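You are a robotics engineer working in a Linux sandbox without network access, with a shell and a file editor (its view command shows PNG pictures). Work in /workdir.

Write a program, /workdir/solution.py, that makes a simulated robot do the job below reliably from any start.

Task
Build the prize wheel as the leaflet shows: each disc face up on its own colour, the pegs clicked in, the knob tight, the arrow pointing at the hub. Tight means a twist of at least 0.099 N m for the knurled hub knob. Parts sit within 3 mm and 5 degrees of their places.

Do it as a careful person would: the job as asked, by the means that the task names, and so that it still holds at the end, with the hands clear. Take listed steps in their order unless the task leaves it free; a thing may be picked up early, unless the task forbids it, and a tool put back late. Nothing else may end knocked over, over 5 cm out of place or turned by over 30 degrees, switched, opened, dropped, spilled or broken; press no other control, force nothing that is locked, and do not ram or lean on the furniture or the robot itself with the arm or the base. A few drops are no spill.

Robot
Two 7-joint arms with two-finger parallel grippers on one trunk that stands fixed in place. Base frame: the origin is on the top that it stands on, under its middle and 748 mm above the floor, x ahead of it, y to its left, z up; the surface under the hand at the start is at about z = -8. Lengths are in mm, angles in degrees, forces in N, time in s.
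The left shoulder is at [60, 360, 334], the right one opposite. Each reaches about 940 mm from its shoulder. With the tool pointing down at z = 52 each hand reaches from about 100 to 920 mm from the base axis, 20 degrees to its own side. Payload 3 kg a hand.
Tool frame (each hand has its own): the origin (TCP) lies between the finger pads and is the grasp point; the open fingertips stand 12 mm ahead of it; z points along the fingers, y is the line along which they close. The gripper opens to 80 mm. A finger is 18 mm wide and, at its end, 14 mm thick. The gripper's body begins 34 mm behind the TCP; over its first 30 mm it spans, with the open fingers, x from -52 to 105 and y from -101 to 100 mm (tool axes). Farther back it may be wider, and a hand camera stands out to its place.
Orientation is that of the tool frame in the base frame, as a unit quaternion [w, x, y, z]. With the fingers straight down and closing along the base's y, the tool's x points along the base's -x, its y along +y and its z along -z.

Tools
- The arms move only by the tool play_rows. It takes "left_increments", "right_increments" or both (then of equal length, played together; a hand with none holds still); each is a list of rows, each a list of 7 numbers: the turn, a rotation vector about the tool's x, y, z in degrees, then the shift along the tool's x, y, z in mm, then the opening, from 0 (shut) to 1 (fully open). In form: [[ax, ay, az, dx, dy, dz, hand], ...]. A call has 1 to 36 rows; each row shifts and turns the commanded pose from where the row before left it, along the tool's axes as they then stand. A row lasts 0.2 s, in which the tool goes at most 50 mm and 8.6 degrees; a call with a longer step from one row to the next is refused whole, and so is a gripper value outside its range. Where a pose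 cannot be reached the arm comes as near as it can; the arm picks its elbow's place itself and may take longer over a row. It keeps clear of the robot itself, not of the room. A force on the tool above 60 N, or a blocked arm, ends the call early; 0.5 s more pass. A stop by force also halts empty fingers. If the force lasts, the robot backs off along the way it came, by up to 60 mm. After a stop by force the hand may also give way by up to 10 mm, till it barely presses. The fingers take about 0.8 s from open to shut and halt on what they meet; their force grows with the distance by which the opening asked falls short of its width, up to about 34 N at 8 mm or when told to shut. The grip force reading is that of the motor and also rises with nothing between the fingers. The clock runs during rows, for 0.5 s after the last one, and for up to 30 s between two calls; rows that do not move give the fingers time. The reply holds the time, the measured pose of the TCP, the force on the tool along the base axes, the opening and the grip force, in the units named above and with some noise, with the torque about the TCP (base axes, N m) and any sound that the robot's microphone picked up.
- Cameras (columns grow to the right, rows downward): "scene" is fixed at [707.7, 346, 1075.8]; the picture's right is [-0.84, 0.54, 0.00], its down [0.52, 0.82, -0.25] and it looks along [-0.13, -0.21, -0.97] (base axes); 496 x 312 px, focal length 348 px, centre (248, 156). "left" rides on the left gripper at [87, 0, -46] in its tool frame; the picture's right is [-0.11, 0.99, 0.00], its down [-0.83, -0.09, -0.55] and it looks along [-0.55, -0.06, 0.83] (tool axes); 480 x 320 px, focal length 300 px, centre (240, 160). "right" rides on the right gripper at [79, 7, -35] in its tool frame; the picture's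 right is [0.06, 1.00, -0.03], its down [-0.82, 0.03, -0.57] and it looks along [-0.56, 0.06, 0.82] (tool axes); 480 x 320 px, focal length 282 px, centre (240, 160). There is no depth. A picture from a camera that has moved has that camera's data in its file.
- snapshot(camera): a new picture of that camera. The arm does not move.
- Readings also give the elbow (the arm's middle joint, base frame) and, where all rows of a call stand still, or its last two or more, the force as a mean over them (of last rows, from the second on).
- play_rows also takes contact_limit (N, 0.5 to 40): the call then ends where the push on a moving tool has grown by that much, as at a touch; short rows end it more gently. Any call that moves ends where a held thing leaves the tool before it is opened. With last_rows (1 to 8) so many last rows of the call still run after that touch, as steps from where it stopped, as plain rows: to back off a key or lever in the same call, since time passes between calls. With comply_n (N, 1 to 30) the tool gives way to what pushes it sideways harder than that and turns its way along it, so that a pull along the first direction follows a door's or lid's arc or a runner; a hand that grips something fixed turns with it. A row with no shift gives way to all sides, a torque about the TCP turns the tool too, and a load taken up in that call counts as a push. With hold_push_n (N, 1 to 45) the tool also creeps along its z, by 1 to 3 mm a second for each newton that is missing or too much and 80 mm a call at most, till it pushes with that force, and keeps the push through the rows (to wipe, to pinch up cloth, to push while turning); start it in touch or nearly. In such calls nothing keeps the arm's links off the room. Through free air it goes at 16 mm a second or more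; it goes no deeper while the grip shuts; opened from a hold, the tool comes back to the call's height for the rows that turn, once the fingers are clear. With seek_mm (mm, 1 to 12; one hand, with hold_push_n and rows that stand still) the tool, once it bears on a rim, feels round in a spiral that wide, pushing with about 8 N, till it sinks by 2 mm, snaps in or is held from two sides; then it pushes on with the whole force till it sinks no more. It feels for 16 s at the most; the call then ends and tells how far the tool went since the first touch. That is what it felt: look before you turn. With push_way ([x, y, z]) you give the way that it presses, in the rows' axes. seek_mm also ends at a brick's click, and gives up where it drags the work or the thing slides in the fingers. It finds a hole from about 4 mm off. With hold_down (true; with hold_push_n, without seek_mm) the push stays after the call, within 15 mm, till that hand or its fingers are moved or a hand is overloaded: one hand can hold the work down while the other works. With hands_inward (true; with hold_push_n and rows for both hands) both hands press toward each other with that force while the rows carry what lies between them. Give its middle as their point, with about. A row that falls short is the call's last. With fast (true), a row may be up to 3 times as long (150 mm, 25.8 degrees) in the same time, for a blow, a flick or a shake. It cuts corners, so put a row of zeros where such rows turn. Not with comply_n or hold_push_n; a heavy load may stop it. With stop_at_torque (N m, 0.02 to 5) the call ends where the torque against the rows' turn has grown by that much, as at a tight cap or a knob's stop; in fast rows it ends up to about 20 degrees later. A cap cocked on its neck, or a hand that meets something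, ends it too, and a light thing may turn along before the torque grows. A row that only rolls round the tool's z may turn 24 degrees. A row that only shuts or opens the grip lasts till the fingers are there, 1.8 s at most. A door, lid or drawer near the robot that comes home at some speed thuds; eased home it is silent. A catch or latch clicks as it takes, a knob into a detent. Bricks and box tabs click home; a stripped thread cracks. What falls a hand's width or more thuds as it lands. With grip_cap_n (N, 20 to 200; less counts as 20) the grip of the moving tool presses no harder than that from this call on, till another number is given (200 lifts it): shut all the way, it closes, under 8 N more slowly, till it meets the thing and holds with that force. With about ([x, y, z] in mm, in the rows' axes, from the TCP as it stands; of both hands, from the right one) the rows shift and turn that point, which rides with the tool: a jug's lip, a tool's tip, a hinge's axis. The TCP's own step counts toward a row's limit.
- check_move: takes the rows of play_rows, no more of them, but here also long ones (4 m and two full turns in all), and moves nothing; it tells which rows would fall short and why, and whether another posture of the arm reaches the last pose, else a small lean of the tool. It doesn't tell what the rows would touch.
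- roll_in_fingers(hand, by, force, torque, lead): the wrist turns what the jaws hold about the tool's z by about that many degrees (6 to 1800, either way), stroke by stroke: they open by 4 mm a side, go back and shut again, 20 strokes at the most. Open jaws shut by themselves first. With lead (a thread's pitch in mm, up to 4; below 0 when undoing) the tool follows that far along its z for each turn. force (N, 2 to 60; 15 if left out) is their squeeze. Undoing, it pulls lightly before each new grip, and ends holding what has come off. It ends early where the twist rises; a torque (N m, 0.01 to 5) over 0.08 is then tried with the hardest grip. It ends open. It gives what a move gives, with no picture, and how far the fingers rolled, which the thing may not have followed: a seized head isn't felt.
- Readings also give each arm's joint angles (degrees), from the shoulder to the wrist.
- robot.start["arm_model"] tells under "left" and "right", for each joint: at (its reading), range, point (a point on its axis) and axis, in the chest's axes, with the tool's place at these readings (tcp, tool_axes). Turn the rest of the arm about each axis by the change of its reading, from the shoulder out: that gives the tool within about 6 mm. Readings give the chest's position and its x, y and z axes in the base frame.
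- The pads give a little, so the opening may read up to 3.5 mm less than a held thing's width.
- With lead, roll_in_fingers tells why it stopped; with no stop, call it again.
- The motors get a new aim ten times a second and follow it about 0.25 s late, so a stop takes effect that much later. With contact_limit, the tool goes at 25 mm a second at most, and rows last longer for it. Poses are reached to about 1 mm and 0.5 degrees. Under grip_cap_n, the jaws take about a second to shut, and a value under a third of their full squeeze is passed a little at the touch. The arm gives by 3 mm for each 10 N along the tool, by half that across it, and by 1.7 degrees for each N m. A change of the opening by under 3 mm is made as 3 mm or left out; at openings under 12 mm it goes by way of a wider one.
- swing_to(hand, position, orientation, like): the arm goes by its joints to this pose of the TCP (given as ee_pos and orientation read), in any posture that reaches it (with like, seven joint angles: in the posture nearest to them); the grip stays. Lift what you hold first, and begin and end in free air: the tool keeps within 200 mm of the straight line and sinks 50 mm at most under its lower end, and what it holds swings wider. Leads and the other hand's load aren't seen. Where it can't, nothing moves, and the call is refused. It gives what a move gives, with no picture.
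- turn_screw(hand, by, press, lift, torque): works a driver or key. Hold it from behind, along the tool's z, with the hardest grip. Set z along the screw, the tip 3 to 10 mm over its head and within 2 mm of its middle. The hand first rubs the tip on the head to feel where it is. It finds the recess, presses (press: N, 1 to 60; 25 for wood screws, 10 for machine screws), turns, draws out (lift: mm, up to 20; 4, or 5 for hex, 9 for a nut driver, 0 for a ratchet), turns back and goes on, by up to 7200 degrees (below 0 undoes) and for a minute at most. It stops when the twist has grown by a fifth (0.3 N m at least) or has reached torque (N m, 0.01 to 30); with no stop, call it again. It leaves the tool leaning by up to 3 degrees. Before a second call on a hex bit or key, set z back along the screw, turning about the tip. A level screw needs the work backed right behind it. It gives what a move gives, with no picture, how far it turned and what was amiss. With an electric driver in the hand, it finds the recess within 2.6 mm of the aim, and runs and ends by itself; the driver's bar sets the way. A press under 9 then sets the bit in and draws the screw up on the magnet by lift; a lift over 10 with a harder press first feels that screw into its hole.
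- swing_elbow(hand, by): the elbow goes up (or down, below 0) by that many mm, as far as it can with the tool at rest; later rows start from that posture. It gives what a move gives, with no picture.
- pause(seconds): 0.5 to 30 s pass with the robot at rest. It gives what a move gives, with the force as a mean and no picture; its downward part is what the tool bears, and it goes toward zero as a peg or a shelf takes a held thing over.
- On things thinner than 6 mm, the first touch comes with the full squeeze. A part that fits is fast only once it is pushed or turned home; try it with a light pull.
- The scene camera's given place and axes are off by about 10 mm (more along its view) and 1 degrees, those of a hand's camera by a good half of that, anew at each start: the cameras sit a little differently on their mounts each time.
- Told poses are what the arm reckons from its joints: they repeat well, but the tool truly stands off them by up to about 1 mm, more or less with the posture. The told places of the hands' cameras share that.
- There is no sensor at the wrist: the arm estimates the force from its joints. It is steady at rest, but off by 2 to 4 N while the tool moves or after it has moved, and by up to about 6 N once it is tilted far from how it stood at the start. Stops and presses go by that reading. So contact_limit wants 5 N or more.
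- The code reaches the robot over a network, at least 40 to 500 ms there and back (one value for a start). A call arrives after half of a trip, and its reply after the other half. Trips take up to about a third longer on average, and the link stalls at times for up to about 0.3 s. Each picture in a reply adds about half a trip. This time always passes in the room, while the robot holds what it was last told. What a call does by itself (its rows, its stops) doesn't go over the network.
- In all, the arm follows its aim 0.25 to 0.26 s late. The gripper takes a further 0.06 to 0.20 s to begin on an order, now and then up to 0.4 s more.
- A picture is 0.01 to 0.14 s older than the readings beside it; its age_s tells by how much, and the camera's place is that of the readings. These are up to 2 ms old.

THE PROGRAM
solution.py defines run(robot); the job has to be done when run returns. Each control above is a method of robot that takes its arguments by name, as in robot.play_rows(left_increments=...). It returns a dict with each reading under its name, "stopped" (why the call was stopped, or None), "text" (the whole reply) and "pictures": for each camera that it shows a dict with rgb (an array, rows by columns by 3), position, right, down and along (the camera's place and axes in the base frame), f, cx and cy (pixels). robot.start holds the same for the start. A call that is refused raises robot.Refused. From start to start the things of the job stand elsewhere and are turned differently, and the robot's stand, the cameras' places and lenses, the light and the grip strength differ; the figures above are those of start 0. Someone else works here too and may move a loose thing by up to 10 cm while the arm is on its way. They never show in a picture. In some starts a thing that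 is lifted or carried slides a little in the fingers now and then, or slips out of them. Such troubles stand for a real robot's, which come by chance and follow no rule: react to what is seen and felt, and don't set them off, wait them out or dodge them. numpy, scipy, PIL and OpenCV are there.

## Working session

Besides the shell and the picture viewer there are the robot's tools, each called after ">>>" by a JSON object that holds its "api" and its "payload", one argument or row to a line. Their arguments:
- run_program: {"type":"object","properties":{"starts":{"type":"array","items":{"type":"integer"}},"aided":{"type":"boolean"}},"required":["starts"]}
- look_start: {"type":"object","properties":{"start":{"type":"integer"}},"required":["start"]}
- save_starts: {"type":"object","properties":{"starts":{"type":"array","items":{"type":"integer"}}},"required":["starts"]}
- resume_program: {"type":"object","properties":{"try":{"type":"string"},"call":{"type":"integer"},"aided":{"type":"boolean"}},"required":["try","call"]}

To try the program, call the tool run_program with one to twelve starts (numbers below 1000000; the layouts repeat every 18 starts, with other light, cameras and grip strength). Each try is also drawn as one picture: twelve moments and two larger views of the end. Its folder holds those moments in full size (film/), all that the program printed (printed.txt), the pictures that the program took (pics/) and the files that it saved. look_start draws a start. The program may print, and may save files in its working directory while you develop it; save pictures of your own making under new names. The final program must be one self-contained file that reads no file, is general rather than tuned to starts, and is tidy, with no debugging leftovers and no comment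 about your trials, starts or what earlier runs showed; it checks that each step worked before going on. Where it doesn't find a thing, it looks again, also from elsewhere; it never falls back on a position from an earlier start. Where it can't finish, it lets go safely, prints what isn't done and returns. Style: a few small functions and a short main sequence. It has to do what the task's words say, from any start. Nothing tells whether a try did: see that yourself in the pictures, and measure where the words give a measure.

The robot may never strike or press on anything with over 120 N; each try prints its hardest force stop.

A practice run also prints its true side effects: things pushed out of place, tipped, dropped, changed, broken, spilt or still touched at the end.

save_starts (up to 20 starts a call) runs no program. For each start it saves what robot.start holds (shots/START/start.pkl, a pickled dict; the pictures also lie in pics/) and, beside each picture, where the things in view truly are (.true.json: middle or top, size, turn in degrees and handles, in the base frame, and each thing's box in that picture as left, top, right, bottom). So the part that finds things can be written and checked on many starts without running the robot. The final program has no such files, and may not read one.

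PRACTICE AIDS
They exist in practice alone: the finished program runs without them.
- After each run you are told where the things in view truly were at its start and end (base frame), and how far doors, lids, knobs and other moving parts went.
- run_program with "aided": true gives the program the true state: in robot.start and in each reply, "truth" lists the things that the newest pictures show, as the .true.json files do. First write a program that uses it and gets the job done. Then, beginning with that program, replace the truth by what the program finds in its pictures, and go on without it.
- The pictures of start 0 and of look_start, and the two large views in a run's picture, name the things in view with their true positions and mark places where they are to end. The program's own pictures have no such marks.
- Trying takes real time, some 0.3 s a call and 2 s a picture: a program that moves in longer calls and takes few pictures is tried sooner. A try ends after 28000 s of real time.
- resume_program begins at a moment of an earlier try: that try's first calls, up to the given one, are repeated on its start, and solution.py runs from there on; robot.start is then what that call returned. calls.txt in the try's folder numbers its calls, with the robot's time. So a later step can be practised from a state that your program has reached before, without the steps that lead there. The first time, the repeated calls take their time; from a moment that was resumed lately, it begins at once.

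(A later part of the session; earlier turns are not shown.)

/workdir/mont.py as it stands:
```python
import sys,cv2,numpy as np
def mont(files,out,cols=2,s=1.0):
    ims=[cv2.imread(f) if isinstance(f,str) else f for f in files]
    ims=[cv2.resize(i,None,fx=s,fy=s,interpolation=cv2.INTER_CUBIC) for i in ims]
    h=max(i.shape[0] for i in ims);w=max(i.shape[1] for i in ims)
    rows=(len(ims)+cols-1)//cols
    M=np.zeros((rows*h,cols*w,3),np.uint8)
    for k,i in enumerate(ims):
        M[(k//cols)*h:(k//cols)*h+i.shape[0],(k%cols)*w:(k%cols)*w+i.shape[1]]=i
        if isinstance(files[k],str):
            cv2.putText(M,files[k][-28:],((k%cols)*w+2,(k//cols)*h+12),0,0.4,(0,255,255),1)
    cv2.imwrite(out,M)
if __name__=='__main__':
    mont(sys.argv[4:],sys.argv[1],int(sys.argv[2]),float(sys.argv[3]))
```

```bash
cd /workdir && cat src/d_vision.py src/e_hand.py
```

```text
# ---------------------------------------------------------------- vision

class Lens:
    """How a hand's camera truly sits, against where it is told to be."""
    error = np.eye(4)


def camera_pose(picture):
    pose = shift(picture["position"])
    pose[:3, :3] = Rotation.from_matrix(np.c_[picture["right"], picture["down"], picture["along"]]).as_matrix()
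    return pose


class View:
    """A picture from a hand's camera. blockers are clouds of points that stand in its way."""

    def __init__(self, picture, told, lens, blockers):
        self.rgb = picture["rgb"].astype(np.float32)
        self.told, self.lens, self.focal = told, lens, picture["f"]
        self.intrinsics = np.array([[self.focal, 0, picture["cx"] - .5], [0, self.focal, picture["cy"] - .5], Z])
        self.free = np.zeros(self.rgb.shape[:2], np.float32)
        self.free[3:-3, 3:-3] = 1
        for cloud in blockers:
            hull = cv2.convexHull(self.pixels(cloud).astype(np.int32))
            cv2.fillConvexPoly(self.free, hull, 0)
            cv2.polylines(self.free, [hull], True, 0, 9)

    @property
    def pose(self):
        return self.told @ self.lens.error

    def pixels(self, points, change=np.eye(4)):
        matrix = self.intrinsics @ inverse(self.pose @ change)[:3]
        return cv2.perspectiveTransform(points.reshape(1, -1, 3), matrix).reshape(*points.shape[:-1], 2)

    def outline(self, thing, fine=False):
        """Points on the thing's edges in sight, their pixels, the outward normals there, and their weights."""
        rows = thing.edges(self.pose[:3, 3], fine)
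        pixels, along, out = (self.pixels(thing.at(rows[:, :3] + .1 * step)) for step in (0, rows[:, 3:6], rows[:, 6:9]))
        normals = unit(along - pixels)[:, ::-1] * [1, -1]
        normals *= np.sign(((out - pixels) * normals).sum(1, keepdims=True))
        return rows[:, :3], pixels, normals, np.linalg.norm(along - pixels, axis=1) * (CREASE + (1 - CREASE) * rows[:, 9])

    @functools.lru_cache(32)
    def toned(self, tone):
        return blurred(tone(self.rgb), .6)

    @functools.lru_cache(64)
    def field(self, tone, blur):
        """For each pixel: how a sharp edge there runs, whatever its contrast, and whether it is in sight."""
        down, right = np.gradient(blurred(self.toned(tone), .7) - blurred(self.toned(tone), 4), axis=(0, 1))
        slope = (right + 1j * down).astype(np.complex64)
        run = (slope * (slope if tone is colour else -abs(slope))).mean(-1)
        field = blurred(np.dstack([run.real, run.imag, (abs(slope) ** 2).mean(-1)]), blur)
        field[..., 2] = ndimage.maximum_filter(field[..., 2], int(2 * blur) * 2 + 3) + FAINT / blur
        return field * (self.free / field[..., 2])[..., None]


FAINT, CREASE, RING = 8, .5, .7


def blurred(image, spread):
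    return cv2.GaussianBlur(image, (0, 0), spread).reshape(image.shape)


def sample(image, pixels):
    flat = pixels.reshape(-1, pixels.shape[-2], 2).astype(np.float32)
    return cv2.remap(image, flat, None, cv2.INTER_LINEAR).reshape(*pixels.shape[:-1], -1)


def support(thing, views, offsets=np.zeros(3), blur=0):
    """The share of the thing's edges that the views bear out, if it is shifted by each offset; blur is in mm."""
    total = count = full = 0
    for view in views:
        points, _, normals, weights = view.outline(thing, fine=not blur)
        run = weights * (normals @ [1, 1j]) ** (2 if thing.part.tone is colour else 1)
        spread = np.clip(round(blur * view.focal / np.linalg.norm(view.pose[:3, 3] - thing.place)), .7, 6)
        shifted = (np.tile(offsets, len(points)) + thing.at(points).ravel()).reshape(*offsets.shape[:-1], -1, 3)
        field = sample(view.field(thing.part.tone, spread), view.pixels(shifted)).reshape(*offsets.shape[:-1], -1)
        total = total + field @ np.c_[run.real, run.imag, 0 * run.real].astype(np.float32).ravel()
        count, full = count + field[..., 2::3] @ weights, max(full, min(weights.sum(), 130 * np.median(weights)))
    return total / (np.maximum(count, .6 * full) + .1 * full)


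def certainty(thing, views):
    """The thing's support, less what any long straight edge would give it."""
    scores = support(thing, views, np.vstack([np.zeros(3), at_height(polar(16, np.arange(0, 360, 6)), 0)]))
    return scores[0] - RING * max(0, np.minimum(scores[1:31], scores[31:]).max())


def search(guesses, views, reach, step):
    """Shift each guess over a level grid; gives the support and the thing wherever it peaks, the best first."""
    grid = np.arange(-(reach // step), reach // step + 1) * step
    offsets = at_height(np.stack(np.meshgrid(grid, grid), -1), 0)
    found = []
    for guess in guesses:
        seeing = [view for view in views if sample(view.free, view.pixels(guess.place + offsets)).any()]
        if seeing:
            scores = support(guess, seeing, offsets, step / 2)
            peaks = (scores == ndimage.maximum_filter(scores, 5)) & (scores > max(.12, .7 * scores.max()))
            found += [(score, guess.after(shift(offset))) for score, offset in zip(scores[peaks], offsets[peaks])]
    return sorted(found, key=lambda pair: -pair[0])


def apart(found, gap, rivals=1):
    """Of things that stand closer together than the gap, keep only the first few."""
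    kept = []
    for score, thing in found:
        if sum(np.linalg.norm((thing.place - other.place)[:2]) < gap for other in kept) < rivals:
            kept.append(thing)
            yield score, thing


def match(thing, view, width):
    """Pair the thing's edges with the picture's edges up to width pixels from them."""
    points, pixels, normals, _ = view.outline(thing, fine=width < 4)
    steps = np.arange(-width - 1.25, width + 1.3, .25)
    across = pixels[:, None] + normals[:, None] * steps[:, None]
    tone = view.toned(thing.part.tone)
    profile = np.mean([sample(tone, across + k * normals[:, None, ::-1] * [1, -1]) for k in (-1, 0, 1)], 0)
    fall = ndimage.uniform_filter1d(profile[:, :-6] - profile[:, 6:], 3, 1)
    fall = np.sqrt((fall ** 2).mean(-1)) if thing.part.tone is colour else fall[..., 0]
    steps, before, here, after = steps[4:-4], fall[:, :-2], fall[:, 1:-1], fall[:, 2:]
    peaks = here * (here >= before) * (here > after)
    best = np.arange(len(points)), (peaks * np.exp(-(steps / width) ** 2)).argmax(1)
    offset = steps[best[1]] + .125 * (after - before)[best] / np.maximum((2 * here - before - after)[best], 1e-6)
    good = (peaks[best] > 2.5) & (sample(view.free, across).min((1, 2)) > .5)
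    return view, points[good], (pixels + normals * offset[:, None])[good], normals[good]


def adjust(thing, matches, slack, tolerance):
    """Move the thing onto its matched edges.

    slack tells how far each of these is likely to be off: x, y, z (mm), the turns about them (degrees)
    and, if given, the size (percent) and the same six of the camera.
    """
    matches = [entry for entry in matches if len(entry[1])]
    if not matches:
        return thing
    slack = np.r_[slack, np.zeros(13 - len(slack)), .5]
    free = np.flatnonzero(slack)

    def changed(values):
        d = np.zeros(14)
        d[free] = values * slack[free]
        new = thing.after(shift(thing.place + d[:3]) @ turn(d[3:6]) @ shift(-thing.place))
        return replace(new, size=thing.size * (1 + d[6] / 100)), shift(d[7:10]) @ turn(d[10:13]), d[13]

    def misses(values):
        new, camera, swell = changed(values)
        return np.concatenate([((view.pixels(new.at(points), camera) - pixels) * normals).sum(1) + swell
                               for view, points, pixels, normals in matches])

    values, steps = np.zeros(len(free)), np.eye(len(free))
    for _ in range(2):
        miss = misses(values)
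        slopes = np.array([misses(values + 1e-3 * step) - miss for step in steps]) / 1e-3
        miss -= values @ slopes
        for _ in range(6):
            weighted = slopes / (tolerance ** 2 + (miss + values @ slopes) ** 2) * .5
            values = -np.linalg.solve(weighted @ slopes.T + steps, weighted @ miss)
    new, camera, _ = changed(values)
    lens = matches[0][0].lens
    lens.error = lens.error @ camera
    return new


def fit(thing, views, slack, widths=(5, 4, 3, 2, 1.5)):
    for width in widths:
        thing = adjust(thing, [match(thing, view, width) for view in views], slack, width / 3)
    return thing


def hunt(part, size, views, places, reach, step, slack, tries=3):
    """Search for the part resting at or beside the places and fit the best guesses; gives them as search does."""
    guesses = [Thing(part, shift(place + (size - 1) * rest[:3, 3]) @ rest, size) for place in places for rest in part.rests]
    likely = itertools.islice(apart(search(guesses, views, reach, step), 18, 3), tries)
    fitted = [fit(thing, views, slack) for _, thing in likely]
    return list(apart(sorted([(certainty(thing, views), thing) for thing in fitted], key=lambda pair: -pair[0]), 11))


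def along_sight(view, point, shifts):
    return [point + unit(point - view.pose[:3, 3]) * by for by in shifts]


def calibrate(wheel, views, height_slack, size_slack):
    """Find how the camera sits on its hand from views of the wheel, and with it the wheel's true pose."""
    matches = []
    for view in views:
        guesses = [wheel.after(shift(place - wheel.place)) for place in along_sight(view, wheel.place, range(-60, 61, 6))]
        for _, guess in search(guesses, [view], 36, 3)[:1]:
            alone = fit(guess, [view], (9, 9, 9, 2, 2, 3))
            matches += [match(alone, view, 2)] * bool(support(alone, [view]) > .3)
    expect(len(matches) >= 3, "the wheel is not seen well")
    slack = (20, 20, height_slack, 0, 0, 3, size_slack, 8, 8, 15, .7, .7, .7)
    for tolerance in 20, 3, 1:
        wheel = adjust(wheel, matches, slack, tolerance)
    return fit(wheel, views, slack, (3, 2, 2, 1.5))


def hue_at(points, views):
    """The hue there, in linear light so that glare leaves it alone."""
    colours = np.vstack([sample(view.rgb, view.pixels(points))[sample(view.free, view.pixels(points))[:, 0] > .5]
                         for view in views]) ** 2.2
    return bearing_of(np.median(unit(colours @ polar(1, np.array([0, 120, 240]))), 0)) if len(colours) else np.nan


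def disc_hue(disc, views):
    return hue_at(disc.at(at_height(polar(19, np.arange(0, 360, 10)), 14.5)), views)


def field_hues(wheel, views):
    """The hues of the wheel's fields, from beside their rings."""
    spots = [np.vstack([polar(30, angle + np.arange(-15, 16, 5)), polar(95, angle + np.arange(-18, 19, 3))])
             for angle in range(0, 360, 60)]
    return np.array([hue_at(wheel.at(at_height(xy, 0)), views) for xy in spots])


def emblem(disc, views):
    """By how much the middle of the disc's upper face is whiter than its border, in the view that shows least of it."""
    middle, border = (disc.at(at_height(np.vstack([polar(radius, np.arange(0, 360, 10)) for radius in radii]), 15))
                      for radii in ((2, 4, 6, 8), (19,)))
    return min(np.percentile(sample(view.toned(whiteness), view.pixels(middle)), 85)
               - np.median(sample(view.toned(whiteness), view.pixels(border))) for view in views)


# ---------------------------------------------------------------- the hands

STILL = np.zeros(6)
FINGERTIP = 12
FINGER = np.array([(x, share * np.interp(z, (-22, -6), (25, 14)), z) for x in np.linspace(-9, 9, 5)
                   for share in np.linspace(0, 1, 4) for z in (-34, -22, -14, -6, 2, 7, FINGERTIP)])


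def raised(pose, by):
    return shift(0, 0, by) @ pose


def backed(pose, by):
    return pose @ shift(0, 0, -by)


def box(low, high, gap):
    return np.array(list(itertools.product(*(np.linspace(a, b, int((b - a) / gap) + 2) for a, b in zip(low, high)))))


def rows_through(poses, stride, spin):
    rows = []
    for start, end in zip(poses, poses[1:]):
        angles, offset = turn_of(inverse(start) @ end), (end - start)[:3, 3]
        count = int(np.ceil(max(np.linalg.norm(offset) / stride, np.linalg.norm(angles) / spin) - 1e-4))
        rows += [np.r_[angles, offset @ (start @ turn(angles * k / count))[:3, :3]] / count for k in range(count)]
    return rows


class Hand:
    """An arm with its gripper and camera. held is the thing in its fingers, in the tool's frame."""

    def __init__(self, robot, side):
        self.robot, self.side, self.sign = robot, side, 1 if side == "left" else -1
        self.opening, self.held, self.lens = 80, None, Lens()
        self.read(robot.start)
        self.mount = inverse(self.pose) @ camera_pose(robot.start["pictures"][side])
        self.joints = Joints(robot.start["arm_model"][side], shift(robot.start["chest position"]))

    def read(self, reply):
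        self.pose = shift(reply[self.side + "_ee_pos"])
        self.pose[:3, :3] = Rotation.from_quat(np.roll(reply[self.side + "_orientation"], -1)).as_matrix()
        self.angles, self.force = np.array(reply[self.side + "_joint angles"]), np.array(reply[self.side + "_ft_force"])
        self.width = reply[self.side + "_gripper_width"]

    def call(self, control, **arguments):
        reply = getattr(self.robot, control)(**arguments)
        self.read(reply)
        return reply

    def play(self, rows=(), **options):
        rows = rows or [STILL]
        for first in range(0, len(rows), 36):
            increments = [[*map(float, row), self.opening / 80] for row in rows[first:first + 36]]
            reply = self.call("play_rows", **{self.side + "_increments": increments}, **options)
            if self.held and self.width < 3:
                lost, self.held = self.held, None
                raise Mishap(f"the {lost.part.name} slipped out of the fingers")
            if reply["stopped"]:
                break
        return reply

    @property
    def span(self):
        return self.width if self.held else self.opening

    def load(self):
        return [self.held.at(self.held.part.skin)] if self.held else []

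    def fingers(self, width):
        return [(FINGER + Y * width / 2) * [1, sign, 1] for sign in (1, -1)]

    def body(self):
        camera = (self.mount @ self.lens.error)[:3, 3]
        return np.vstack([box((-21, -101, -90), (21, 101, -34), 22), box((-52, -17, -80), (-20, 17, -44), 20),
                          box(camera - (11, 25, 35), camera + (25, 25, -2), 20), box((-50, -50, -280), (50, 50, -110), 60)])

    def posture(self, goal):
        """The joint angles in which the arm best reaches the goal, or None."""
        seeds = [self.angles] + [(-20 * self.sign, 10, 0, 120, 0, 50, wrist) for wrist in (-150, 60)]
        found = [angles for angles in (self.joints.solve(goal, seed) for seed in seeds) if angles is not None]
        return min(found, key=lambda angles: abs(angles - self.angles).max() + 4 * abs(angles[2]), default=None)

    def path(self, goal):
        """Poses on the straight line to the goal that turn the way in which the joints can follow."""
        angles = self.posture(goal)
        expect(angles is not None, "a place is out of reach")
        count = int(max(np.linalg.norm((goal - self.pose)[:3, 3]) / 55, abs(angles - self.angles).max() / 15))
        poses = []
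        for share in np.linspace(0, 1, count + 2)[1:-1]:
            poses.append(self.joints.forward(self.angles + share * (angles - self.angles))[0])
            poses[-1][:3, 3] = (self.pose + share * (goal - self.pose))[:3, 3]
        return [self.pose, *poses, goal]

    def fly(self, path, height):
        """Rise to the height, follow the path no lower than that, and come down to its end."""
        above = [raised(pose, max(0, height - pose[2, 3])) for pose in path]
        legs = [path[0], above[0]], above, [above[-1], path[-1]]
        reply = self.play([row for leg in legs for row in rows_through(leg, 65, 22) + [STILL]] + [STILL], fast=True)
        expect(not reply["stopped"], reply["stopped"])

    def misses(self, goal):
        """How far the tool is from the goal, a degree counting as two millimetres."""
        return np.linalg.norm((goal - self.pose)[:3, 3]) + 2 * np.linalg.norm(turn_of(inverse(goal) @ self.pose))

    def move(self, *poses, stride=25):
        self.play(rows_through([self.pose, *poses], stride, 8))

    def close_in(self, goal):
        """Come up to the goal in short steps along the tool, each making up for most of what the last one missed."""
        self.move(backed(goal, 10.5), backed(goal, 8))
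        for gap in 4, 0:
            aim = self.pose @ shift((inverse(self.pose) @ backed(goal, gap))[:3, 3] * [.7, .7, 1])
            self.move(backed(aim, 2.5), aim)

    def short_of(self, goal):
        return (inverse(self.pose) @ goal)[2, 3]

    def feel_to(self, goal):
        """Go along the tool as far as the goal, or until something is touched."""
        self.play(rows_through([self.pose, backed(self.pose, -self.short_of(goal))], 2.5, 3), contact_limit=6)

    def press(self, force, **options):
        """Push along the tool, then take the push off again; tells what was heard."""
        heard = self.play([STILL] * 7, hold_push_n=force, **options).get("heard")
        self.ease()
        return heard or ""

    def ease(self):
        for _ in range(5):
            push = -self.force @ self.pose[:3, 2]
            if push < 7:
                break
            self.move(backed(self.pose, .3 * (push - 2)))

    def open(self, width):
        self.opening, self.held = float(min(width, 80)), None
        self.play()

    def grip(self, thing):
        self.open(0)
        expect(self.width > 4, f"the fingers shut without the {thing.part.name}")
        self.held = thing.after(inverse(self.pose))
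        self.held.pose[1, 3] = 0

    def snap(self):
        """A view past the fingers and what they hold, and the same view of the held thing in the tool's frame."""
        picture = self.robot.snapshot(camera=self.side)["pictures"][self.side]
        fingers = self.fingers(self.width)
        return (View(picture, camera_pose(picture), self.lens, [moved(self.pose, cloud) for cloud in fingers + self.load()]),
                View(picture, self.mount, self.lens, fingers))

    def viewpoint(self, target, distance, yaw, slant):
        """The tool's pose in which its camera looks at the target."""
        camera = shift(target) @ turn(Z * yaw) @ turn(-Y * slant) @ shift(0, 0, distance) @ DOWN @ turn(90 * Z)
        return camera @ inverse(self.mount @ self.lens.error)
```

```bash
cd /workdir && cat src/f_bench.py src/g_skills.py
```

```text
# ---------------------------------------------------------------- the bench

FLAT, FREE = (3, 3, 0, 0, 0, 8), (3, 3, 3, 10, 10, 8)
FRONT_RIGHT = (630, -330), (610, -180), (630, -40)
BACK_RIGHT = (420, -330), (440, -170), (450, 0)
FRONT_LEFT = (640, 180), (600, 310), (640, 450)
BACK_LEFT = (430, 220), (370, 350), (420, 470)


def leaflet_top(points):
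    """The leaflet stands just in front of the trunk, under a roof of this height."""
    return np.where(abs(points[:, 1] - 50) < 270, np.interp(points[:, 0], (170, 330), (260, -30)), -30)


def tipped(thing, angle, direction):
    return thing.after(shift(thing.middle) @ turn(at_height(polar(angle, direction), 0)) @ shift(-thing.middle))


class Bench:
    """The hands and what is known of the things: fixtures by their names, and the parts that still lie about."""

    def __init__(self, robot):
        self.hands = self.left, self.right = Hand(robot, "left"), Hand(robot, "right")
        self.size, self.table = 1, 0
        self.fixed, self.loose, self.filled, self.twisted = {}, [], {KNOB: [], DISC: [], PEG: []}, False
        self.busy, self.doubt, self.hues = self.right, None, None

    def other(self, hand):
        return self.left if hand is self.right else self.right

    def hand_at(self, place):
        return self.left if place[1] > 60 and self.hues is not None else self.right

    def things(self):
        return [*self.fixed.values(), *self.loose]

    def gaps(self, points):
        """How far each point is from the nearest thing."""
        gaps = points[:, 2] - np.maximum(self.table, leaflet_top(points))
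        for thing in self.things():
            near = np.linalg.norm(points - thing.place, axis=1) < thing.part.radius + 30
            if near.any():
                gaps[near] = np.minimum(gaps[near], thing.distance(points[near]))
        return gaps

    def crowding(self, hand, pose):
        """By how many millimetres the hand would lack room."""
        fingers, body = (self.gaps(moved(pose, cloud)) for cloud in (np.vstack(hand.fingers(hand.span)), hand.body()))
        return max(0, 2 - fingers.min()) + max(0, 10 - body.min()) + np.exp(-fingers / 5).mean() + np.exp(-body / 20).max()

    def choose(self, hand, poses, costs=0):
        """The index of the pose that is in reach, has the most room and takes the least turning."""
        turning = [np.linalg.norm(turn_of(inverse(hand.pose) @ pose)) + np.linalg.norm(turn_of(DOWN @ pose)) for pose in poses]
        costs = np.array([self.crowding(hand, pose) for pose in poses]) + np.array(turning) / 1500 + costs
        for index in np.argsort(costs):
            if hand.posture(poses[index]) is not None:
                return index
        raise Mishap("a place is out of reach")

    def headroom(self, points):
        """How far the points stand above everything that is near them."""
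        tops = np.maximum(self.table + 35, leaflet_top(points))
        for thing in self.things() + [piece for base in self.things() for piece in base.load]:
            for prism in thing.part.prisms:
                near = prism.outline.distance(thing.local(at_height(points[:, :2], thing.place[2]))[:, :2]) < 35
                near &= np.linalg.norm((points - thing.place)[:, :2], axis=1) < thing.part.radius + 35
                tops[near] = np.maximum(tops[near], thing.at(prism.skin())[:, 2].max())
        return (points[:, 2] - tops).min()

    def travel(self, hand, goal, alone=True):
        other = self.other(hand)
        if alone and other.sign * (other.pose - goal)[1, 3] < 380:
            self.park(other)
        path = hand.path(goal)
        cloud = np.vstack([*hand.fingers(hand.span), hand.body(), *hand.load()])
        self.busy = hand
        hand.fly(path, 12 - self.headroom(np.vstack([moved(raised(pose, -pose[2, 3]), cloud) for pose in path])))

    def park(self, hand):
        pose = shift(480, hand.sign * 470 + 60, 240) @ DOWN
        if hand.misses(pose) > 20:
            self.travel(hand, pose, alone=False)

    def look(self, hand, target, distance, slant, yaw=0):
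        """A view of the target, from as near to the given direction as the hand can get."""
        changes = list(itertools.product((0, 50, 100), range(-180, 180, 20)))
        poses = [hand.viewpoint(target, distance + farther, yaw + aside, slant) for farther, aside in changes]
        self.travel(hand, poses[self.choose(hand, poses, [(farther + abs(aside)) / 30 for farther, aside in changes])])
        return hand.snap()[0]

    def look_round(self, hand, target, distance=185):
        return [self.look(hand, target, distance, 38, yaw) for yaw in (-55, 55)]

    def levels(self, xy, reach):
        """The places at this spot on which a thing may rest: table, board, stand or wheel."""
        bases = [base for base in self.fixed.values() if base.part in (STAND, WHEEL)]
        tops = [base.place[2] for base in bases if base.distance(np.r_[xy, base.place[2]]) < reach]
        return [np.r_[xy, z] for z in (self.table, self.table + 12.2 * self.size, *tops)]

    def scan(self, spots, parts, fallen=False):
        """Look down on the spots and note the parts round them; only fallen ones may lie on the stand or the wheel."""
        views = [self.look(self.hand_at(spot), (*spot, self.table), 275, 5) for spot in spots]
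        low, high = np.min(spots, 0) - 90, np.max(spots, 0) + 90
        grid = itertools.product(*(np.linspace(a, b, int((b - a) / 88) + 2) for a, b in zip(low, high)))
        places = [place for xy in grid for place in self.levels(xy, 45)[:4 if fallen else 2]]
        for part in parts:
            self.loose = [thing for thing in self.loose
                          if thing.part is not part or (thing.place[:2] < low).any() or (thing.place[:2] > high).any()]
            step = max(2.5, min(part.radius, 2 * part.width) / 9) if part is not POST else 2.5
            for score, thing in hunt(part, self.size, views, places, 45, step, FLAT, 40):
                if score > .75 * part.sure and self.gaps(thing.middle + np.outer(range(0, 50, 5), Z)).min() > 1:
                    self.loose.append(replace(thing, hue=disc_hue(thing, views), score=score))
        return views

    def find_board(self, name, views, guesses, reach):
        for _, guess in search(guesses, views, reach, 4)[:1]:
            self.fixed[name] = fit(guess, views, (3, 3, 0, 0, 0, 2))

    def inspect(self, guess, views):
        """How the part truly lies, level or leaning, or None if it isn't there."""
        part = guess.part
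        for score, level in hunt(part, self.size, views, self.levels(guess.place[:2], 0), 16, 2, FLAT, 6)[:1]:
            leaning = max((fit(tipped(level, 20, direction), views, FREE) for direction in range(0, 360, 45)),
                          key=lambda thing: support(thing, views))
            thing = leaning if support(leaning, views) > 1.1 * support(level, views) else level
            if certainty(thing, views) > part.sure:
                return replace(thing, hue=guess.hue, score=guess.score)
        return None

    def find(self, part, count=1):
        """Look until so many of the part are known; gives one of them, seen closely, and those views."""
        here = self.busy.pose[:2, 3] if self.doubt is None else self.doubt
        zones = sorted((FRONT_RIGHT, BACK_RIGHT, FRONT_LEFT, BACK_LEFT), key=lambda zone: -np.linalg.norm(zone[1] - here))
        if self.doubt is not None:
            self.doubt = None
            self.scan([np.clip(here, (400, -400), (660, 500)) + offset for offset in polar(45, np.array([0, 120, 240]))], [part], True)
        while True:
            known = [thing for thing in self.loose if thing.part is part]
            if len(known) < count and zones:
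                self.scan(zones.pop(), [part])
                continue
            expect(known, f"no {part.name} is to be seen")
            guess = max(known, key=lambda thing: thing.score)
            views = self.look_round(self.hand_at(guess.place), guess.middle)
            self.loose.remove(guess)
            thing = self.inspect(guess, views)
            if thing:
                return thing, views


# ---------------------------------------------------------------- taking and placing

def lying_grip(peg, along, yaw, aside=0):
    """The tool's pose over a lying peg; with no yaw, the peg's head points away from the hand's camera."""
    axis = peg.pose[:3, 2]
    side = unit(np.cross(Z, axis))
    pose = shift(peg.place)
    pose[:3, :3] = np.c_[axis, side, np.cross(axis, side)]
    return pose @ shift(along, aside, 7.8) @ turn(Z * yaw) @ DOWN


def grips_on(thing):
    """The ways to take the thing, the most wanted first: the tool's poses and the opening."""
    width = thing.size * thing.part.width
    if thing.part is not PEG or thing.tilt < 40:
        return [([thing.frame(grip) for grip in thing.part.grips], width + room) for room in (14, 6)]
    return [([lying_grip(thing, -6.5, 0)], width + 10), ([lying_grip(thing, -6.5, 0)], width + 4),
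            ([lying_grip(thing, along, yaw) for along in range(-9, 16, 3) for yaw in (0, 180)], width + 5),
            ([lying_grip(thing, 0, yaw, aside) for aside in (-5, 0, 5) for yaw in (90, 270)], 34 * thing.size + 7)]


def best_grip(bench, hand, thing):
    options = []
    for rank, (poses, hand.opening) in enumerate(grips_on(thing)):
        with contextlib.suppress(Mishap):
            pose = poses[bench.choose(hand, poses)]
            options.append((bench.crowding(hand, pose) + .7 * rank, rank, pose, hand.opening))
    expect(options, f"the {thing.part.name} is out of reach")
    return min(options)[2:]


def pick(bench, thing, views):
    """Pick the thing up; gives the hand that holds it."""
    hand = bench.hand_at(thing.place)
    grip, hand.opening = best_grip(bench, hand, thing)
    depth = FINGERTIP + 3 - moved(inverse(grip), thing.at(thing.part.skin))[:, 2].min()
    bench.loose.append(thing)
    bench.travel(hand, backed(grip, depth + 35))
    bench.loose.remove(thing)
    view = hand.snap()[0]
    seen = fit(thing, views + [view, view], FLAT)
    expect(support(seen, [view]) > .5 * support(thing, views), f"the {thing.part.name} is no longer where it was")
    grip = seen.pose @ inverse(thing.pose) @ grip
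    hand.close_in(backed(grip, depth))
    hand.feel_to(grip)
    expect(hand.short_of(grip) < 3, f"the fingers met something beside the {thing.part.name}")
    hand.grip(seen)
    hand.move(backed(hand.pose, 14), raised(backed(hand.pose, 14), 10), stride=8)
    return hand


def holder(bench):
    return next((hand for hand in bench.hands if hand.held), None)


def take(bench, part, count=1):
    return holder(bench) or pick(bench, *bench.find(part, count))


def let_go(hand, rise=30):
    hand.open(hand.width + 9)
    hand.move(backed(hand.pose, rise))


def lay_down(bench, hand):
    """Set the held thing on the nearest free and level spot, turned so that it is easily taken again."""
    ring = at_height(np.vstack([polar(radius, np.arange(0, 360, 20)) for radius in (10, 25, 40)]), 0)
    spots = [spot for xy in itertools.product(range(380, 641, 20), range(-360, 461, 20)) for spot in bench.levels(xy, 0)[:2]]
    spots.sort(key=lambda spot: np.linalg.norm(spot - hand.pose[:3, 3]))
    spot = next((spot for spot in spots
                 if bench.gaps(spot + ring + 4 * Z).min() > 3 and bench.gaps(spot + ring - 4 * Z).max() < 0), None)
    expect(spot is not None, "there is no free spot")
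    poses = [shift(spot) @ pose for pose in from_above(hand.load()[0][:, 2].max())]
    goal = poses[bench.choose(hand, poses, [3 * ((pose @ hand.held.pose)[0, 2] < -.05) for pose in poses])]
    bench.travel(hand, raised(goal, 12))
    hand.feel_to(raised(goal, -15))
    thing = hand.held.after(hand.pose)
    let_go(hand)
    bench.loose.append(replace(thing, score=1))


def hand_over(bench, giver):
    """The other hand takes the peg by its head."""
    taker, sign = bench.other(giver), giver.sign
    offers = [shift(520, 270 * sign, bench.table + z) @ turn(-45 * sign * X) @ turn(-90 * sign * Z) @ DOWN for z in (135, 170)]
    bench.travel(giver, offers[bench.choose(giver, offers, [0, 1])], alone=False)
    giver.snap()
    meeting = giver.pose @ shift(giver.held.place - 17 * bench.size * X) @ turn(90 * Y) @ turn(-90 * sign * Z)
    taker.opening = 26
    bench.travel(taker, backed(meeting, 50), alone=False)
    taker.close_in(backed(meeting, 16))
    taker.snap()
    taker.feel_to(meeting)
    peg = giver.held.after(giver.pose)
    taker.grip(peg)
    taker.held = replace(peg, pose=shift(taker.held.place) @ DOWN)
    giver.open(26)
    taker.move(backed(taker.pose, 45))
    giver.move(backed(giver.pose, 30))
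    return taker


def hover(bench, hand, base, seats, height, costs=0):
    """Carry the held thing over its seat on the base and look at both; gives the tool's pose in which it would sit."""
    goals = [base.frame(seat) @ inverse(hand.held.pose) for seat in seats]
    index = bench.choose(hand, goals, costs)
    bench.travel(hand, raised(goals[index], height))
    view, own = hand.snap()
    if base.part is not SPINDLE:
        hand.held = fit(hand.held, [own], (1, 1, 0))
        base = fit(base, [view], (2, 2, 0, 0, 0, 2))
        expect(support(base, [view]) > .6 * base.part.sure, f"the {base.part.name} is no longer where it was")
    return base.frame(seats[index]) @ inverse(hand.held.pose)


def lower(hand, goal, entry):
    """Come down on the goal from above its entry; gives by how much the tool stops above it."""
    hand.close_in(raised(goal, entry + 3))
    hand.feel_to(raised(goal, -3))
    return hand.short_of(goal)


def seat(hand, goal, entry, play):
    """Lower the held thing into its seat, feeling for it where it lands on the rim, and let go."""
    lower(hand, goal, entry)
    for reach in 2, 4:
        if hand.short_of(goal) > play:
            hand.press(10, seek_mm=reach)
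    expect(hand.short_of(goal) < play, f"the {hand.held.part.name} did not go home")
    let_go(hand, 35)


def sits(thing, views):
    """Whether the views show the thing where it ought to be."""
    seen = fit(thing, views, (2, 2, 2))
    return np.linalg.norm(seen.place - thing.place) < 3 and certainty(seen, views) > .8 * thing.part.sure
```

```bash
cd /workdir && cat src/h_steps.py dev.py build.py on.py ed.py; ls runs | tail -5
```

```text
# ---------------------------------------------------------------- getting to know the bench

def best(found, part):
    expect(found and found[0][0] > part.sure, f"the {part.name} is not to be seen")
    return found[0][1]


def circle_wheel(bench, hand, target):
    ways = (300, 35, -70), (165, 25, -10), (215, 10, 60), (205, 42, 140)
    return [bench.look(hand, target, distance, slant, yaw - 40 * (hand is bench.left)) for distance, slant, yaw in ways]


def measure_wheel(bench):
    """The wheel tells the kit's size, the table's height and how the right camera sits."""
    hand = bench.right
    view = bench.look(hand, (500, -240, 0), 400, 0)
    places = [place for xy in itertools.product((430, 530), (-300, -200))
              for place in along_sight(view, np.r_[xy, 5.], range(-48, 49, 16))]
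    wheel = best(hunt(WHEEL, 1, [view], places, 70, 5, (9, 9, 9, 0, 0, 3)), WHEEL)
    views = [view] + circle_wheel(bench, hand, (*wheel.place[:2], 25))
    wheel = calibrate(wheel, views, 20, 5)
    bench.size, bench.table = wheel.size, wheel.place[2] - 20.2 * wheel.size
    bench.fixed["wheel"] = wheel
    views += bench.scan(FRONT_RIGHT, (BEARING, KNOB, POST))
    guesses = [Thing(BOARD, shift(wheel.place[:2], bench.table) @ turn(Z * yaw) @ shift(45 * bench.size * X), bench.size)
               for yaw in range(-25, 26)]
    bench.find_board("right board", views, guesses, 4)


def find_stand(bench, hand):
    """Find the stand, its spindle and its socket for the post."""
    view = bench.look(hand, (500, 60, bench.table), 400, 0)
    stand = best(hunt(STAND, bench.size, [view], [np.r_[480, 60, bench.table]], 180, 5, (5, 5, 0, 0, 0, 3)), STAND)
    corners = [fit(stand.fitting(MORTISE, pose @ shift(CORNER, 0) @ turn(225 * Z)), [view], (1, 1, 0)) for pose in spun(90)]
    index = np.argmax([certainty(corner, [view]) for corner in corners])
    stand.pose = stand.pose @ spun(90)[index]
    bench.fixed.update(stand=stand, spindle=stand.fitting(SPINDLE, np.eye(4)), mortise=corners[index])


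def view_fixture(bench, hand, name):
    """Look closely at the spindle or the post's socket; gives the views."""
    for _ in range(2):
        if name in bench.fixed:
            views = bench.look_round(hand, bench.fixed[name].at([0, 0, 35]), 200)
            for _, guess in search([bench.fixed[name]], views, 30, 1.5)[:1]:
                seen = fit(guess, views, FLAT if guess.part is MORTISE else FLAT[:2])
                if support(seen, views) > seen.part.sure:
                    bench.fixed[name] = seen
                    return views
        find_stand(bench, hand)
    raise Mishap(f"the {name} is not to be seen")


def survey_left(bench):
    """Learn how the left camera sits, and find what lies on its side."""
    wheel = bench.fixed["wheel"]
    views = circle_wheel(bench, bench.left, wheel.at([0, 0, 10]))
    bench.fixed["wheel"] = wheel = calibrate(wheel, views, 0, 0)
    bench.hues = field_hues(wheel, views)
    views = bench.scan(BACK_LEFT, (DISC, ARROW)) + bench.scan(FRONT_LEFT[::-1], (DISC, ARROW, PEG))
    guesses = [Thing(BOARD, shift(540, 350, bench.table) @ pose, bench.size) for pose in spun(2) if pose[0, 0] > .9]
    bench.find_board("left board", views, guesses, 120)
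    board = bench.fixed["left board"]
    board.load = tuple(board.fitting(HOLDER, shift(x, y, 12)) for x in (65, 115) for y in (-90, -40, 10))


def view_wheel(bench, hand):
    """Find the mounted wheel anew, as it turns freely; gives the views."""
    wheel = bench.fixed["wheel"]
    views = [bench.look(hand, wheel.at([0, 0, 5]), 260, 24, yaw) for yaw in (-60, 60)]
    for reach in 6, 110:
        guesses = [wheel.after(wheel.pose @ turn(Z * yaw) @ inverse(wheel.pose)) for yaw in range(-30, 30, 3)]
        for _, guess in search(guesses, views, reach, 3)[:1]:
            seen = fit(guess, views, FLAT)
            if support(seen, views) > WHEEL.sure:
                bench.fixed["wheel"] = seen
                return views
    raise Mishap("the wheel is not to be seen on its stand")


def take_stock(bench, hand):
    """Note which discs and pegs sit on the wheel."""
    views = view_wheel(bench, hand)
    wheel = bench.fixed["wheel"]
    hues = field_hues(wheel, views)
    wheel.pose = wheel.pose @ spun(60)[np.argmin([np.nansum(abs(wrapped(np.roll(hues, -k) - bench.hues))) for k in range(6)])]
    wheel.load = tuple(wheel.fitting(part, SEATS[part][k]) for part in SEATS for k in bench.filled[part])


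# ---------------------------------------------------------------- the leaflet's steps

SEATS = {KNOB: [shift(0, 0, 28.7)], DISC: [shift(xy, 0) for xy in RINGS],
         PEG: [turn(Z * bearing_of(xy)) @ shift(94, 0, 17.4) for xy in SOCKETS]}


def bearing_is_on(bench):
    if "wheel" not in bench.fixed:
        measure_wheel(bench)
    views = view_fixture(bench, bench.right, "spindle")
    return sits(bench.fixed["spindle"].fitting(BEARING, shift(0, 0, 1.2)), views)


def mount_bearing(bench):
    hand = take(bench, BEARING)
    seat(hand, hover(bench, hand, bench.fixed["spindle"], spun(15), 80), 57 * bench.size, 16)


def wheel_is_on(bench):
    if np.linalg.norm(bench.fixed["wheel"].place - bench.fixed["spindle"].at([0, 0, 20])) > 10:
        return False
    view_wheel(bench, bench.right)
    return True


def mount_wheel(bench):
    hand = holder(bench)
    if not hand:
        views = view_wheel(bench, bench.right)
        hand = pick(bench, bench.fixed["wheel"], views)
    seats = [shift(0, 0, 21.3) @ pose for pose in spun(15)]
    goal = hover(bench, hand, bench.fixed["spindle"], seats, 65)
    wheel = hand.held.after(goal)
    seat(hand, goal, 45 * bench.size, 8)
    bench.fixed["wheel"] = wheel


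def knob_is_tight(bench):
    if bench.twisted:
        view_wheel(bench, bench.right)
        survey_left(bench)
    return bench.twisted


def screw_knob(bench):
    hand = take(bench, KNOB)
    spindle = bench.fixed["wheel"].fitting(SPINDLE, shift(0, 0, -21.3))
    goal = hover(bench, hand, spindle, [shift(0, 0, 50) @ pose for pose in spun(15)], 25)
    lower(hand, goal, 10)
    hand.held = None
    for _ in range(5):
        bench.twisted = "twist" in (hand.call("roll_in_fingers", hand=hand.side, by=1800, lead=1.25, torque=.16)["stopped"] or "")
        if bench.twisted:
            break
    let_go(hand)
    expect(bench.twisted, "the knob does not get tight")
    wheel = bench.fixed["wheel"]
    bench.filled[KNOB] = [0]
    wheel.load = wheel.fitting(KNOB, SEATS[KNOB][0]),


def discs_are_in(bench):
    take_stock(bench, bench.left)
    return len(bench.filled[DISC]) == 6


def place_disc(bench):
    empty = [k for k in range(6) if k not in bench.filled[DISC]]
    hand = take(bench, DISC, len(empty))
    hues = np.array([thing.hue for thing in [hand.held] + bench.loose if thing.part is DISC])
    _, fields = linear_sum_assignment(wrapped(hues[:len(empty), None] - bench.hues[empty]) ** 2)
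    seats = [SEATS[DISC][empty[fields[0]]] @ pose for pose in spun(15)]
    seat(hand, hover(bench, hand, bench.fixed["wheel"], seats, 25), 4, 2.5)
    bench.filled[DISC].append(empty[fields[0]])


def pegs_are_in(bench):
    take_stock(bench, bench.busy)
    return len(bench.filled[PEG]) == 6


def place_peg(bench):
    hand = take(bench, PEG)
    if hand.held.tilt < 140:
        if hand.held.pose[0, 2] > -.9 or hand.held.place[0] > -4:
            return lay_down(bench, hand)
        hand = hand_over(bench, hand)
    wheel = bench.fixed["wheel"]
    socket = min(set(range(6)) - set(bench.filled[PEG]), key=lambda k: wheel.frame(SEATS[PEG][k])[1, 3])
    goal = hover(bench, hand, wheel, [SEATS[PEG][socket] @ pose for pose in spun(15)], 24)
    for offset in [(0, 0), (1.3, 0), (-1.3, 0), (0, 1.3), (0, -1.3)]:
        if lower(hand, goal @ shift(offset, 0), 8) < 6.5:
            break
    expect("snap" in hand.press(45), "the peg did not click in")
    let_go(hand)
    bench.filled[PEG].append(socket)


def post_stands(bench):
    views = view_fixture(bench, bench.right, "mortise")
    post = bench.fixed["mortise"].fitting(POST, shift(0, 0, .5))
    if sits(post, views):
        bench.fixed["post"] = post
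    return "post" in bench.fixed


def set_post(bench):
    hand = take(bench, POST)
    seat(hand, hover(bench, hand, bench.fixed["mortise"], [shift(0, 0, .5) @ pose for pose in spun(90)], 45), 12, 5)


def arrow_points(bench):
    views = bench.look_round(bench.left, bench.fixed["post"].at([0, 0, 60]))
    bench.fixed["post"] = fit(bench.fixed["post"], views, (1, 1, 0))
    return sits(bench.fixed["post"].fitting(ARROW, shift(0, 0, 60)), views)


def fit_arrow(bench):
    hand = take(bench, ARROW)
    seat(hand, hover(bench, hand, bench.fixed["post"], [shift(0, 0, 60)], 40), 14, 5)


STEPS = [("the bearing on the spindle", bearing_is_on, mount_bearing), ("the wheel", wheel_is_on, mount_wheel),
         ("the knob", knob_is_tight, screw_knob), ("the discs", discs_are_in, place_disc), ("the pegs", pegs_are_in, place_peg),
         ("the post", post_stands, set_post), ("the arrow", arrow_points, fit_arrow)]


def carry_out(bench, is_done, work):
    mishaps = 0
    for _ in range(16):
        try:
            if is_done(bench):
                return True
            work(bench)
        except Mishap as mishap:
            print("Mishap:", mishap)
            bench.doubt = bench.busy.pose[:2, 3]
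            with contextlib.suppress(Mishap):
                bench.busy.move(backed(bench.busy.pose, 30))
            mishaps += 1
            if mishaps > 3:
                break
    return False


def run(robot):
    bench = Bench(robot)
    for index, (name, is_done, work) in enumerate(STEPS):
        if not carry_out(bench, is_done, work):
            print("Not done:", ", ".join(step[0] for step in STEPS[index:]))
            break
    for hand in bench.hands:
        bench.park(hand)


# ================================================================ DEV ONLY
import pickle, sys, time, base64, zlib, traceback
np.set_printoptions(suppress=True, precision=1, linewidth=200)
PARTS = {p.name: p for p in list(globals().values()) if isinstance(p, Part)}
D = dict(n=0, calls=0, t=0, log=[], truth=[], bench=None, events=[])
def pack(t): return t and (t.part.name, t.pose.tolist(), float(t.size), [pack(x) for x in t.load], float(t.hue), float(t.score))
def unpack(t): return t and Thing(PARTS[t[0]], np.array(t[1]), t[2], tuple(unpack(x) for x in t[3]), t[4], t[5])
def state(b):
    plain = {k: (v.tolist() if isinstance(v, (np.ndarray, np.generic)) else v) for k, v in vars(b).items() if k not in ('hands', 'left', 'right', 'fixed', 'loose', 'filled', 'busy')}
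    return dict(plain=plain, fixed={k: pack(v) for k, v in b.fixed.items()}, loose=[pack(t) for t in b.loose], filled={p.name: v for p, v in b.filled.items()},
                busy=b.busy.side, hands=[(float(h.opening), pack(h.held), h.lens.error.tolist(), h.mount.tolist(), h.pose.tolist(), h.angles.tolist(), h.width) for h in b.hands], step=D.get('step'), call=D['calls'])
def restore(b, s):
    for k, v in s['plain'].items(): setattr(b, k, np.array(v) if isinstance(v, list) else v)
    b.fixed = {k: unpack(v) for k, v in s['fixed'].items()}; b.loose = [unpack(t) for t in s['loose']]
    b.filled = {PARTS[k]: v for k, v in s['filled'].items()}; b.busy = getattr(b, s['busy'])
    for h, x in zip(b.hands, s['hands']): h.opening, h.held, h.lens.error, h.mount = x[0], unpack(x[1]), np.array(x[2]), np.array(x[3])
def log(*a):
    with open('log.txt', 'a') as f: print(f"{D['calls']:4d} {D['t']:6.1f}", *a, file=f)
def stack():
    return [f.name for f in traceback.extract_stack() if f.name in NAMES]
NAMES = {k for k, v in list(globals().items()) + list(vars(Bench).items()) + list(vars(Hand).items()) if callable(v)} - {'run', 'carry_out', 'call', 'play', 'snap', 'stack', 'log'}
TRUE = {'bearing': ('bearing', 6), 'knob': ('knob', 8.5), 'post': ('pointer post', 37), 'peg': ('peg', 0), 'disc': ('disc', 7.5), 'wheel': ('six', 10), 'arrow': ('arrow', 6), 'stand': ('stand', 19.5), 'spindle': ('stand', 19.5)}
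def vs(t):
    if t is None: return 'None'
    out = f'{t.part.name} {t.place} tilt {t.tilt:.0f}'
    if t.part.name in TRUE:
        n, z = TRUE[t.part.name]; c = t.at([9.5 * (n == 'arrow'), 0, z])
        T = [x for x in D['truth'] if n in x['name']]
        if T:
            x = min(T, key=lambda x: np.linalg.norm(c - x['centre'])); out += f" ERR {c - x['centre']} true tilt {x['tilt']} {x['name'][:6]}"
    return out
class Spy:
    def __init__(s, robot): s.robot, s.start, s.Refused = robot, robot.start, robot.Refused
    def __getattr__(s, name):
        def f(**k):
            D['calls'] += 1
            r = getattr(s.robot, name)(**k)
            if name == 'snapshot':
                D['truth'] = r.get('truth') or []; b = D['bench']; p = r['pictures'][k['camera']]; tag = '.'.join(stack())
                D['n'] += 1
                pickle.dump(dict(picture={k: v for k, v in p.items() if k != 'rgb'}, side=k['camera'], truth=D['truth'], state=state(b), tag=tag), open(f"v{D['n']:03d}.pkl", 'wb'))
                cv2.imwrite(f"v{D['n']:03d}.png", p['rgb'][..., ::-1]); log('PIC', D['n'], k['camera'], tag)
                return r
            D['t'] = r.get('time', D['t']); side = k.get('hand') or ('left' if 'left_increments' in k else 'right')
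            extra = {a: v for a, v in r.items() if not a.startswith(('left', 'right', 'stopped in', 'chest', 'text', 'time', 'truth', 'pictures')) and v}
            log('  ', side[0], '.'.join(stack()[-2:]), len(k.get(side + '_increments', '')), r[side + '_ee_pos'], 'F', r[side + '_ft_force'], 'w', r[side + '_gripper_width'], 'q', np.round(r[side + '_joint angles']).astype(int)[[2, 4, 5, 6]], {a[:8]: str(v).split('hand): ')[-1][:70].replace('the force on the tool changed by as much as was asked; the commanded p', 'TOUCH') for a, v in extra.items()} or '')
            return r
        return f
def watch(owner, name, show):
    old = owner[name] if isinstance(owner, dict) else getattr(owner, name)
    def wrapper(*a, **k):
        r = old(*a, **k); log(name.upper(), show(r, *a, **k)); return r
    owner.__setitem__(name, wrapper) if isinstance(owner, dict) else setattr(owner, name, wrapper)
G = globals()
watch(Bench, 'inspect', lambda r, b, g, v: f'guess {g.place} {g.score:.2f} -> {vs(r)} ' + (f'c {certainty(r, v):.2f}' if r else ''))
watch(Bench, 'scan', lambda r, b, s, parts: ''.join(f'\n        {t.score:.2f} hue {t.hue:.0f} {vs(t)}' for t in b.loose if t.part in parts))
watch(Bench, 'travel', lambda r, b, h, g, **k: f'miss {h.misses(g):.1f}')
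watch(G, 'best_grip', lambda r, b, h, t: f'{r[0][:3, 3]} x {r[0][:3, 0]} open {r[1]:.0f} crowd {(setattr(h, "opening", r[1]), b.crowding(h, r[0]))[1]:.1f}')
watch(G, 'pick', lambda r, *a: f'held {r.held.place} {turn_of(r.held.pose)}')
watch(G, 'hover', lambda r, b, h, *a, **k: f'goal {r[:3, 3]} x {r[:3, 0]} crowd {b.crowding(h, r):.1f} held {h.held.place} {vs(h.held.after(h.pose))}')
watch(G, 'lower', lambda r, h, g, e: f'{r:.1f} off {(h.pose - g)[:2, 3]}')
watch(G, 'measure_wheel', lambda r, b: f"size {b.size:.3f} table {b.table:.1f} {b.right.lens.error[:3, 3]} {vs(b.fixed['wheel'])}")
watch(G, 'view_fixture', lambda r, b, h, n: vs(b.fixed[n]) + str([(x['size'], x['foot_top_z']) for x in D['truth'] if 'stand' in x['name']]))
watch(G, 'view_wheel', lambda r, b, h: vs(b.fixed['wheel']) + f" yaw {bearing_of(b.fixed['wheel'].pose[:2, 0]):.1f} sup {support(b.fixed['wheel'], r):.2f}")
watch(G, 'take_stock', lambda r, b, h: {p.name: v for p, v in b.filled.items()})
_init, _carry, _run, _print = Bench.__init__, carry_out, run, print
def print(*a, **k):
    if 'file' not in k: log('PRINT', *a)
    _print(*a, **k)
def init(b, robot):
    _init(b, robot); D['bench'] = b
    if RESUME: restore(b, RESUME)
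Bench.__init__ = init
def carry_out(b, is_done, work):
    D['step'] = [s[2] for s in STEPS].index(work)
    if RESUME and D['step'] < RESUME['step'] or D['step'] in SKIP: return True
    def done(b):
        pickle.dump(state(b), open(f"s{D['calls']:04d}.pkl", 'wb')); log('=====', is_done.__name__)
        if D['t'] > LIMIT: raise SystemError('time limit')
        return is_done(b)
    return _carry(b, done, work)
def run(robot):
    spy = Spy(robot)
    if RESUME:
        D['calls'] = RESUME['call'] + 1
        fake = dict(position=[0, 0, 0], right=X, down=Y, along=Z)
        spy.start = dict(robot.pause(seconds=.5), arm_model=ARM, pictures=dict(left=fake, right=fake))
    try: _run(spy)
    except Exception: print(traceback.format_exc()[-900:])
    print('end', D['t'], 'calls', D['calls'], 'pics', D['n'])
import glob,sys,pickle
src=''.join(open(f).read() for f in sorted(glob.glob('src/*.py')))
a=dict(x.split('=') for x in sys.argv[1:])
if 'final' not in a:
    st=pickle.load(open(a['resume'],'rb')) if 'resume' in a else None
    src+=open('dev.py').read()+f"\nnan=np.nan\nRESUME={st!r}\nSKIP=[{a.get('skip','')}]\nLIMIT={a.get('limit',2500)}\n"+(open('ex/arm.py').read() if st else '')
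    if 'extra' in a: src+='\n'+open(a['extra']).read()
open('solution.py','w').write(src); compile(src,'s','exec'); print(len(src.splitlines()),'lines')
# harness for views saved by dev.py
import glob,pickle,time,sys,os
os.environ['OMP_NUM_THREADS']='1'; os.environ['OPENBLAS_NUM_THREADS']='1'
for f in sorted(glob.glob('src/*.py')): exec(compile(open(f).read(),f,'exec'))
from mont import mont
np.set_printoptions(suppress=True,precision=2,linewidth=200)
PARTS={p.name:p for p in list(globals().values()) if isinstance(p,Part)}
def unpack(t): return t and Thing(PARTS[t[0]],np.array(t[1]),t[2],tuple(unpack(x) for x in t[3]),t[4],t[5])
START=pickle.load(open(sorted(glob.glob('shots/*/start.pkl'))[0],'rb'))
class Rb: start=START
def meta(f): return pickle.load(open(f,'rb'))
def shots(pattern,tag=''): return [f for f in sorted(glob.glob(f'runs/{pattern}/v*.pkl')) if tag in meta(f)['tag']]
def nxt(f,k=1): return f[:-7]+'%03d.pkl'%(int(f[-7:-4])+k)
def bench_of(s):
    b=Bench(Rb)
    for k,v in s['plain'].items(): setattr(b,k,np.array(v) if isinstance(v,list) else v)
    b.fixed={k:unpack(v) for k,v in s['fixed'].items()}; b.loose=[unpack(t) for t in s['loose']]
    b.filled={PARTS[k]:v for k,v in s['filled'].items()}; b.busy=getattr(b,s['busy'])
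    for h,x in zip(b.hands,s['hands']): h.opening,h.held,h.lens.error,h.mount,h.pose,h.angles,h.width=x[0],unpack(x[1]),np.array(x[2]),np.array(x[3]),np.array(x[4]),np.array(x[5]),x[6]
    return b
def load(f):
    m=meta(f); b=bench_of(m['state']); h=getattr(b,m['side']); p=dict(m['picture'],rgb=cv2.imread(f[:-3]+'png')[...,::-1])
    class R:
        def snapshot(camera): return dict(pictures={camera:p})
    h.robot=R; v,own=h.snap(); v.own,v.bench,v.hand,v.truth,v.tag,v.name=own,b,h,m['truth'],m['tag'],f.split('/')[1].replace('_start','/')+':'+f[-7:-4]
    return v
def true(v,name,near=None):
    T=[t for t in v.truth if name in t['name']]
    return T if near is None else min(T,key=lambda t:np.linalg.norm(near-t['centre']),default=None)
def draw(things,v,size=320,whole=False,label='',margin=1.4):
    uv=np.vstack([v.outline(t)[1] for t in things]+[np.zeros((0,2))]); W=H=size
    if whole or not len(uv): sc=size/320; c=v.intrinsics[:2,2]; W=size*3//2
    else: c=(uv.min(0)+uv.max(0))/2; sc=size/(np.ptp(uv,axis=0).max()*margin)
    o=np.array([W,H])/2
    im=cv2.convertScaleAbs(cv2.warpAffine((v.rgb*(.8+.2*v.free[...,None]))[...,::-1].copy(),np.c_[np.eye(2)*sc,o-sc*c],(W,H),flags=cv2.INTER_CUBIC),alpha=1.15)
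    for p in np.clip((uv-c)*sc+o,-99,9999): cv2.circle(im,(int(p[0]*16),int(p[1]*16)),12,(255,255,0),-1,cv2.LINE_AA,4)
    for i,l in enumerate((v.name+' '+label).split('\n')):
        cv2.putText(im,l,(2,12+13*i),0,.42,(0,0,0),3,cv2.LINE_AA); cv2.putText(im,l,(2,12+13*i),0,.42,(0,255,255),1,cv2.LINE_AA)
    return im
TABLE=[-8.0,-6.3,-6.2,-3.9,-6.0,-9.2,-2.5,-.7,-5,-7.4,-7.8,-8.1,-3.8,-8.6,-.1,-2.3,-5.8,-.1]
def layout(f): return int(f.split('_start')[1].split('/')[0])%18
def sub(f,*pairs):
    s=open(f).read()
    for a,b in zip(pairs[::2],pairs[1::2]):
        assert a in s,(f,a); s=s.replace(a,b)
    open(f,'w').write(s)
def between(f,a,b,new):
    s=open(f).read(); i=s.index(a); j=s.index(b,i+1) if b else len(s); open(f,'w').write(s[:i]+new+s[j:])
015_start1
016_start18
016_start19
016_start24
016_start25
```

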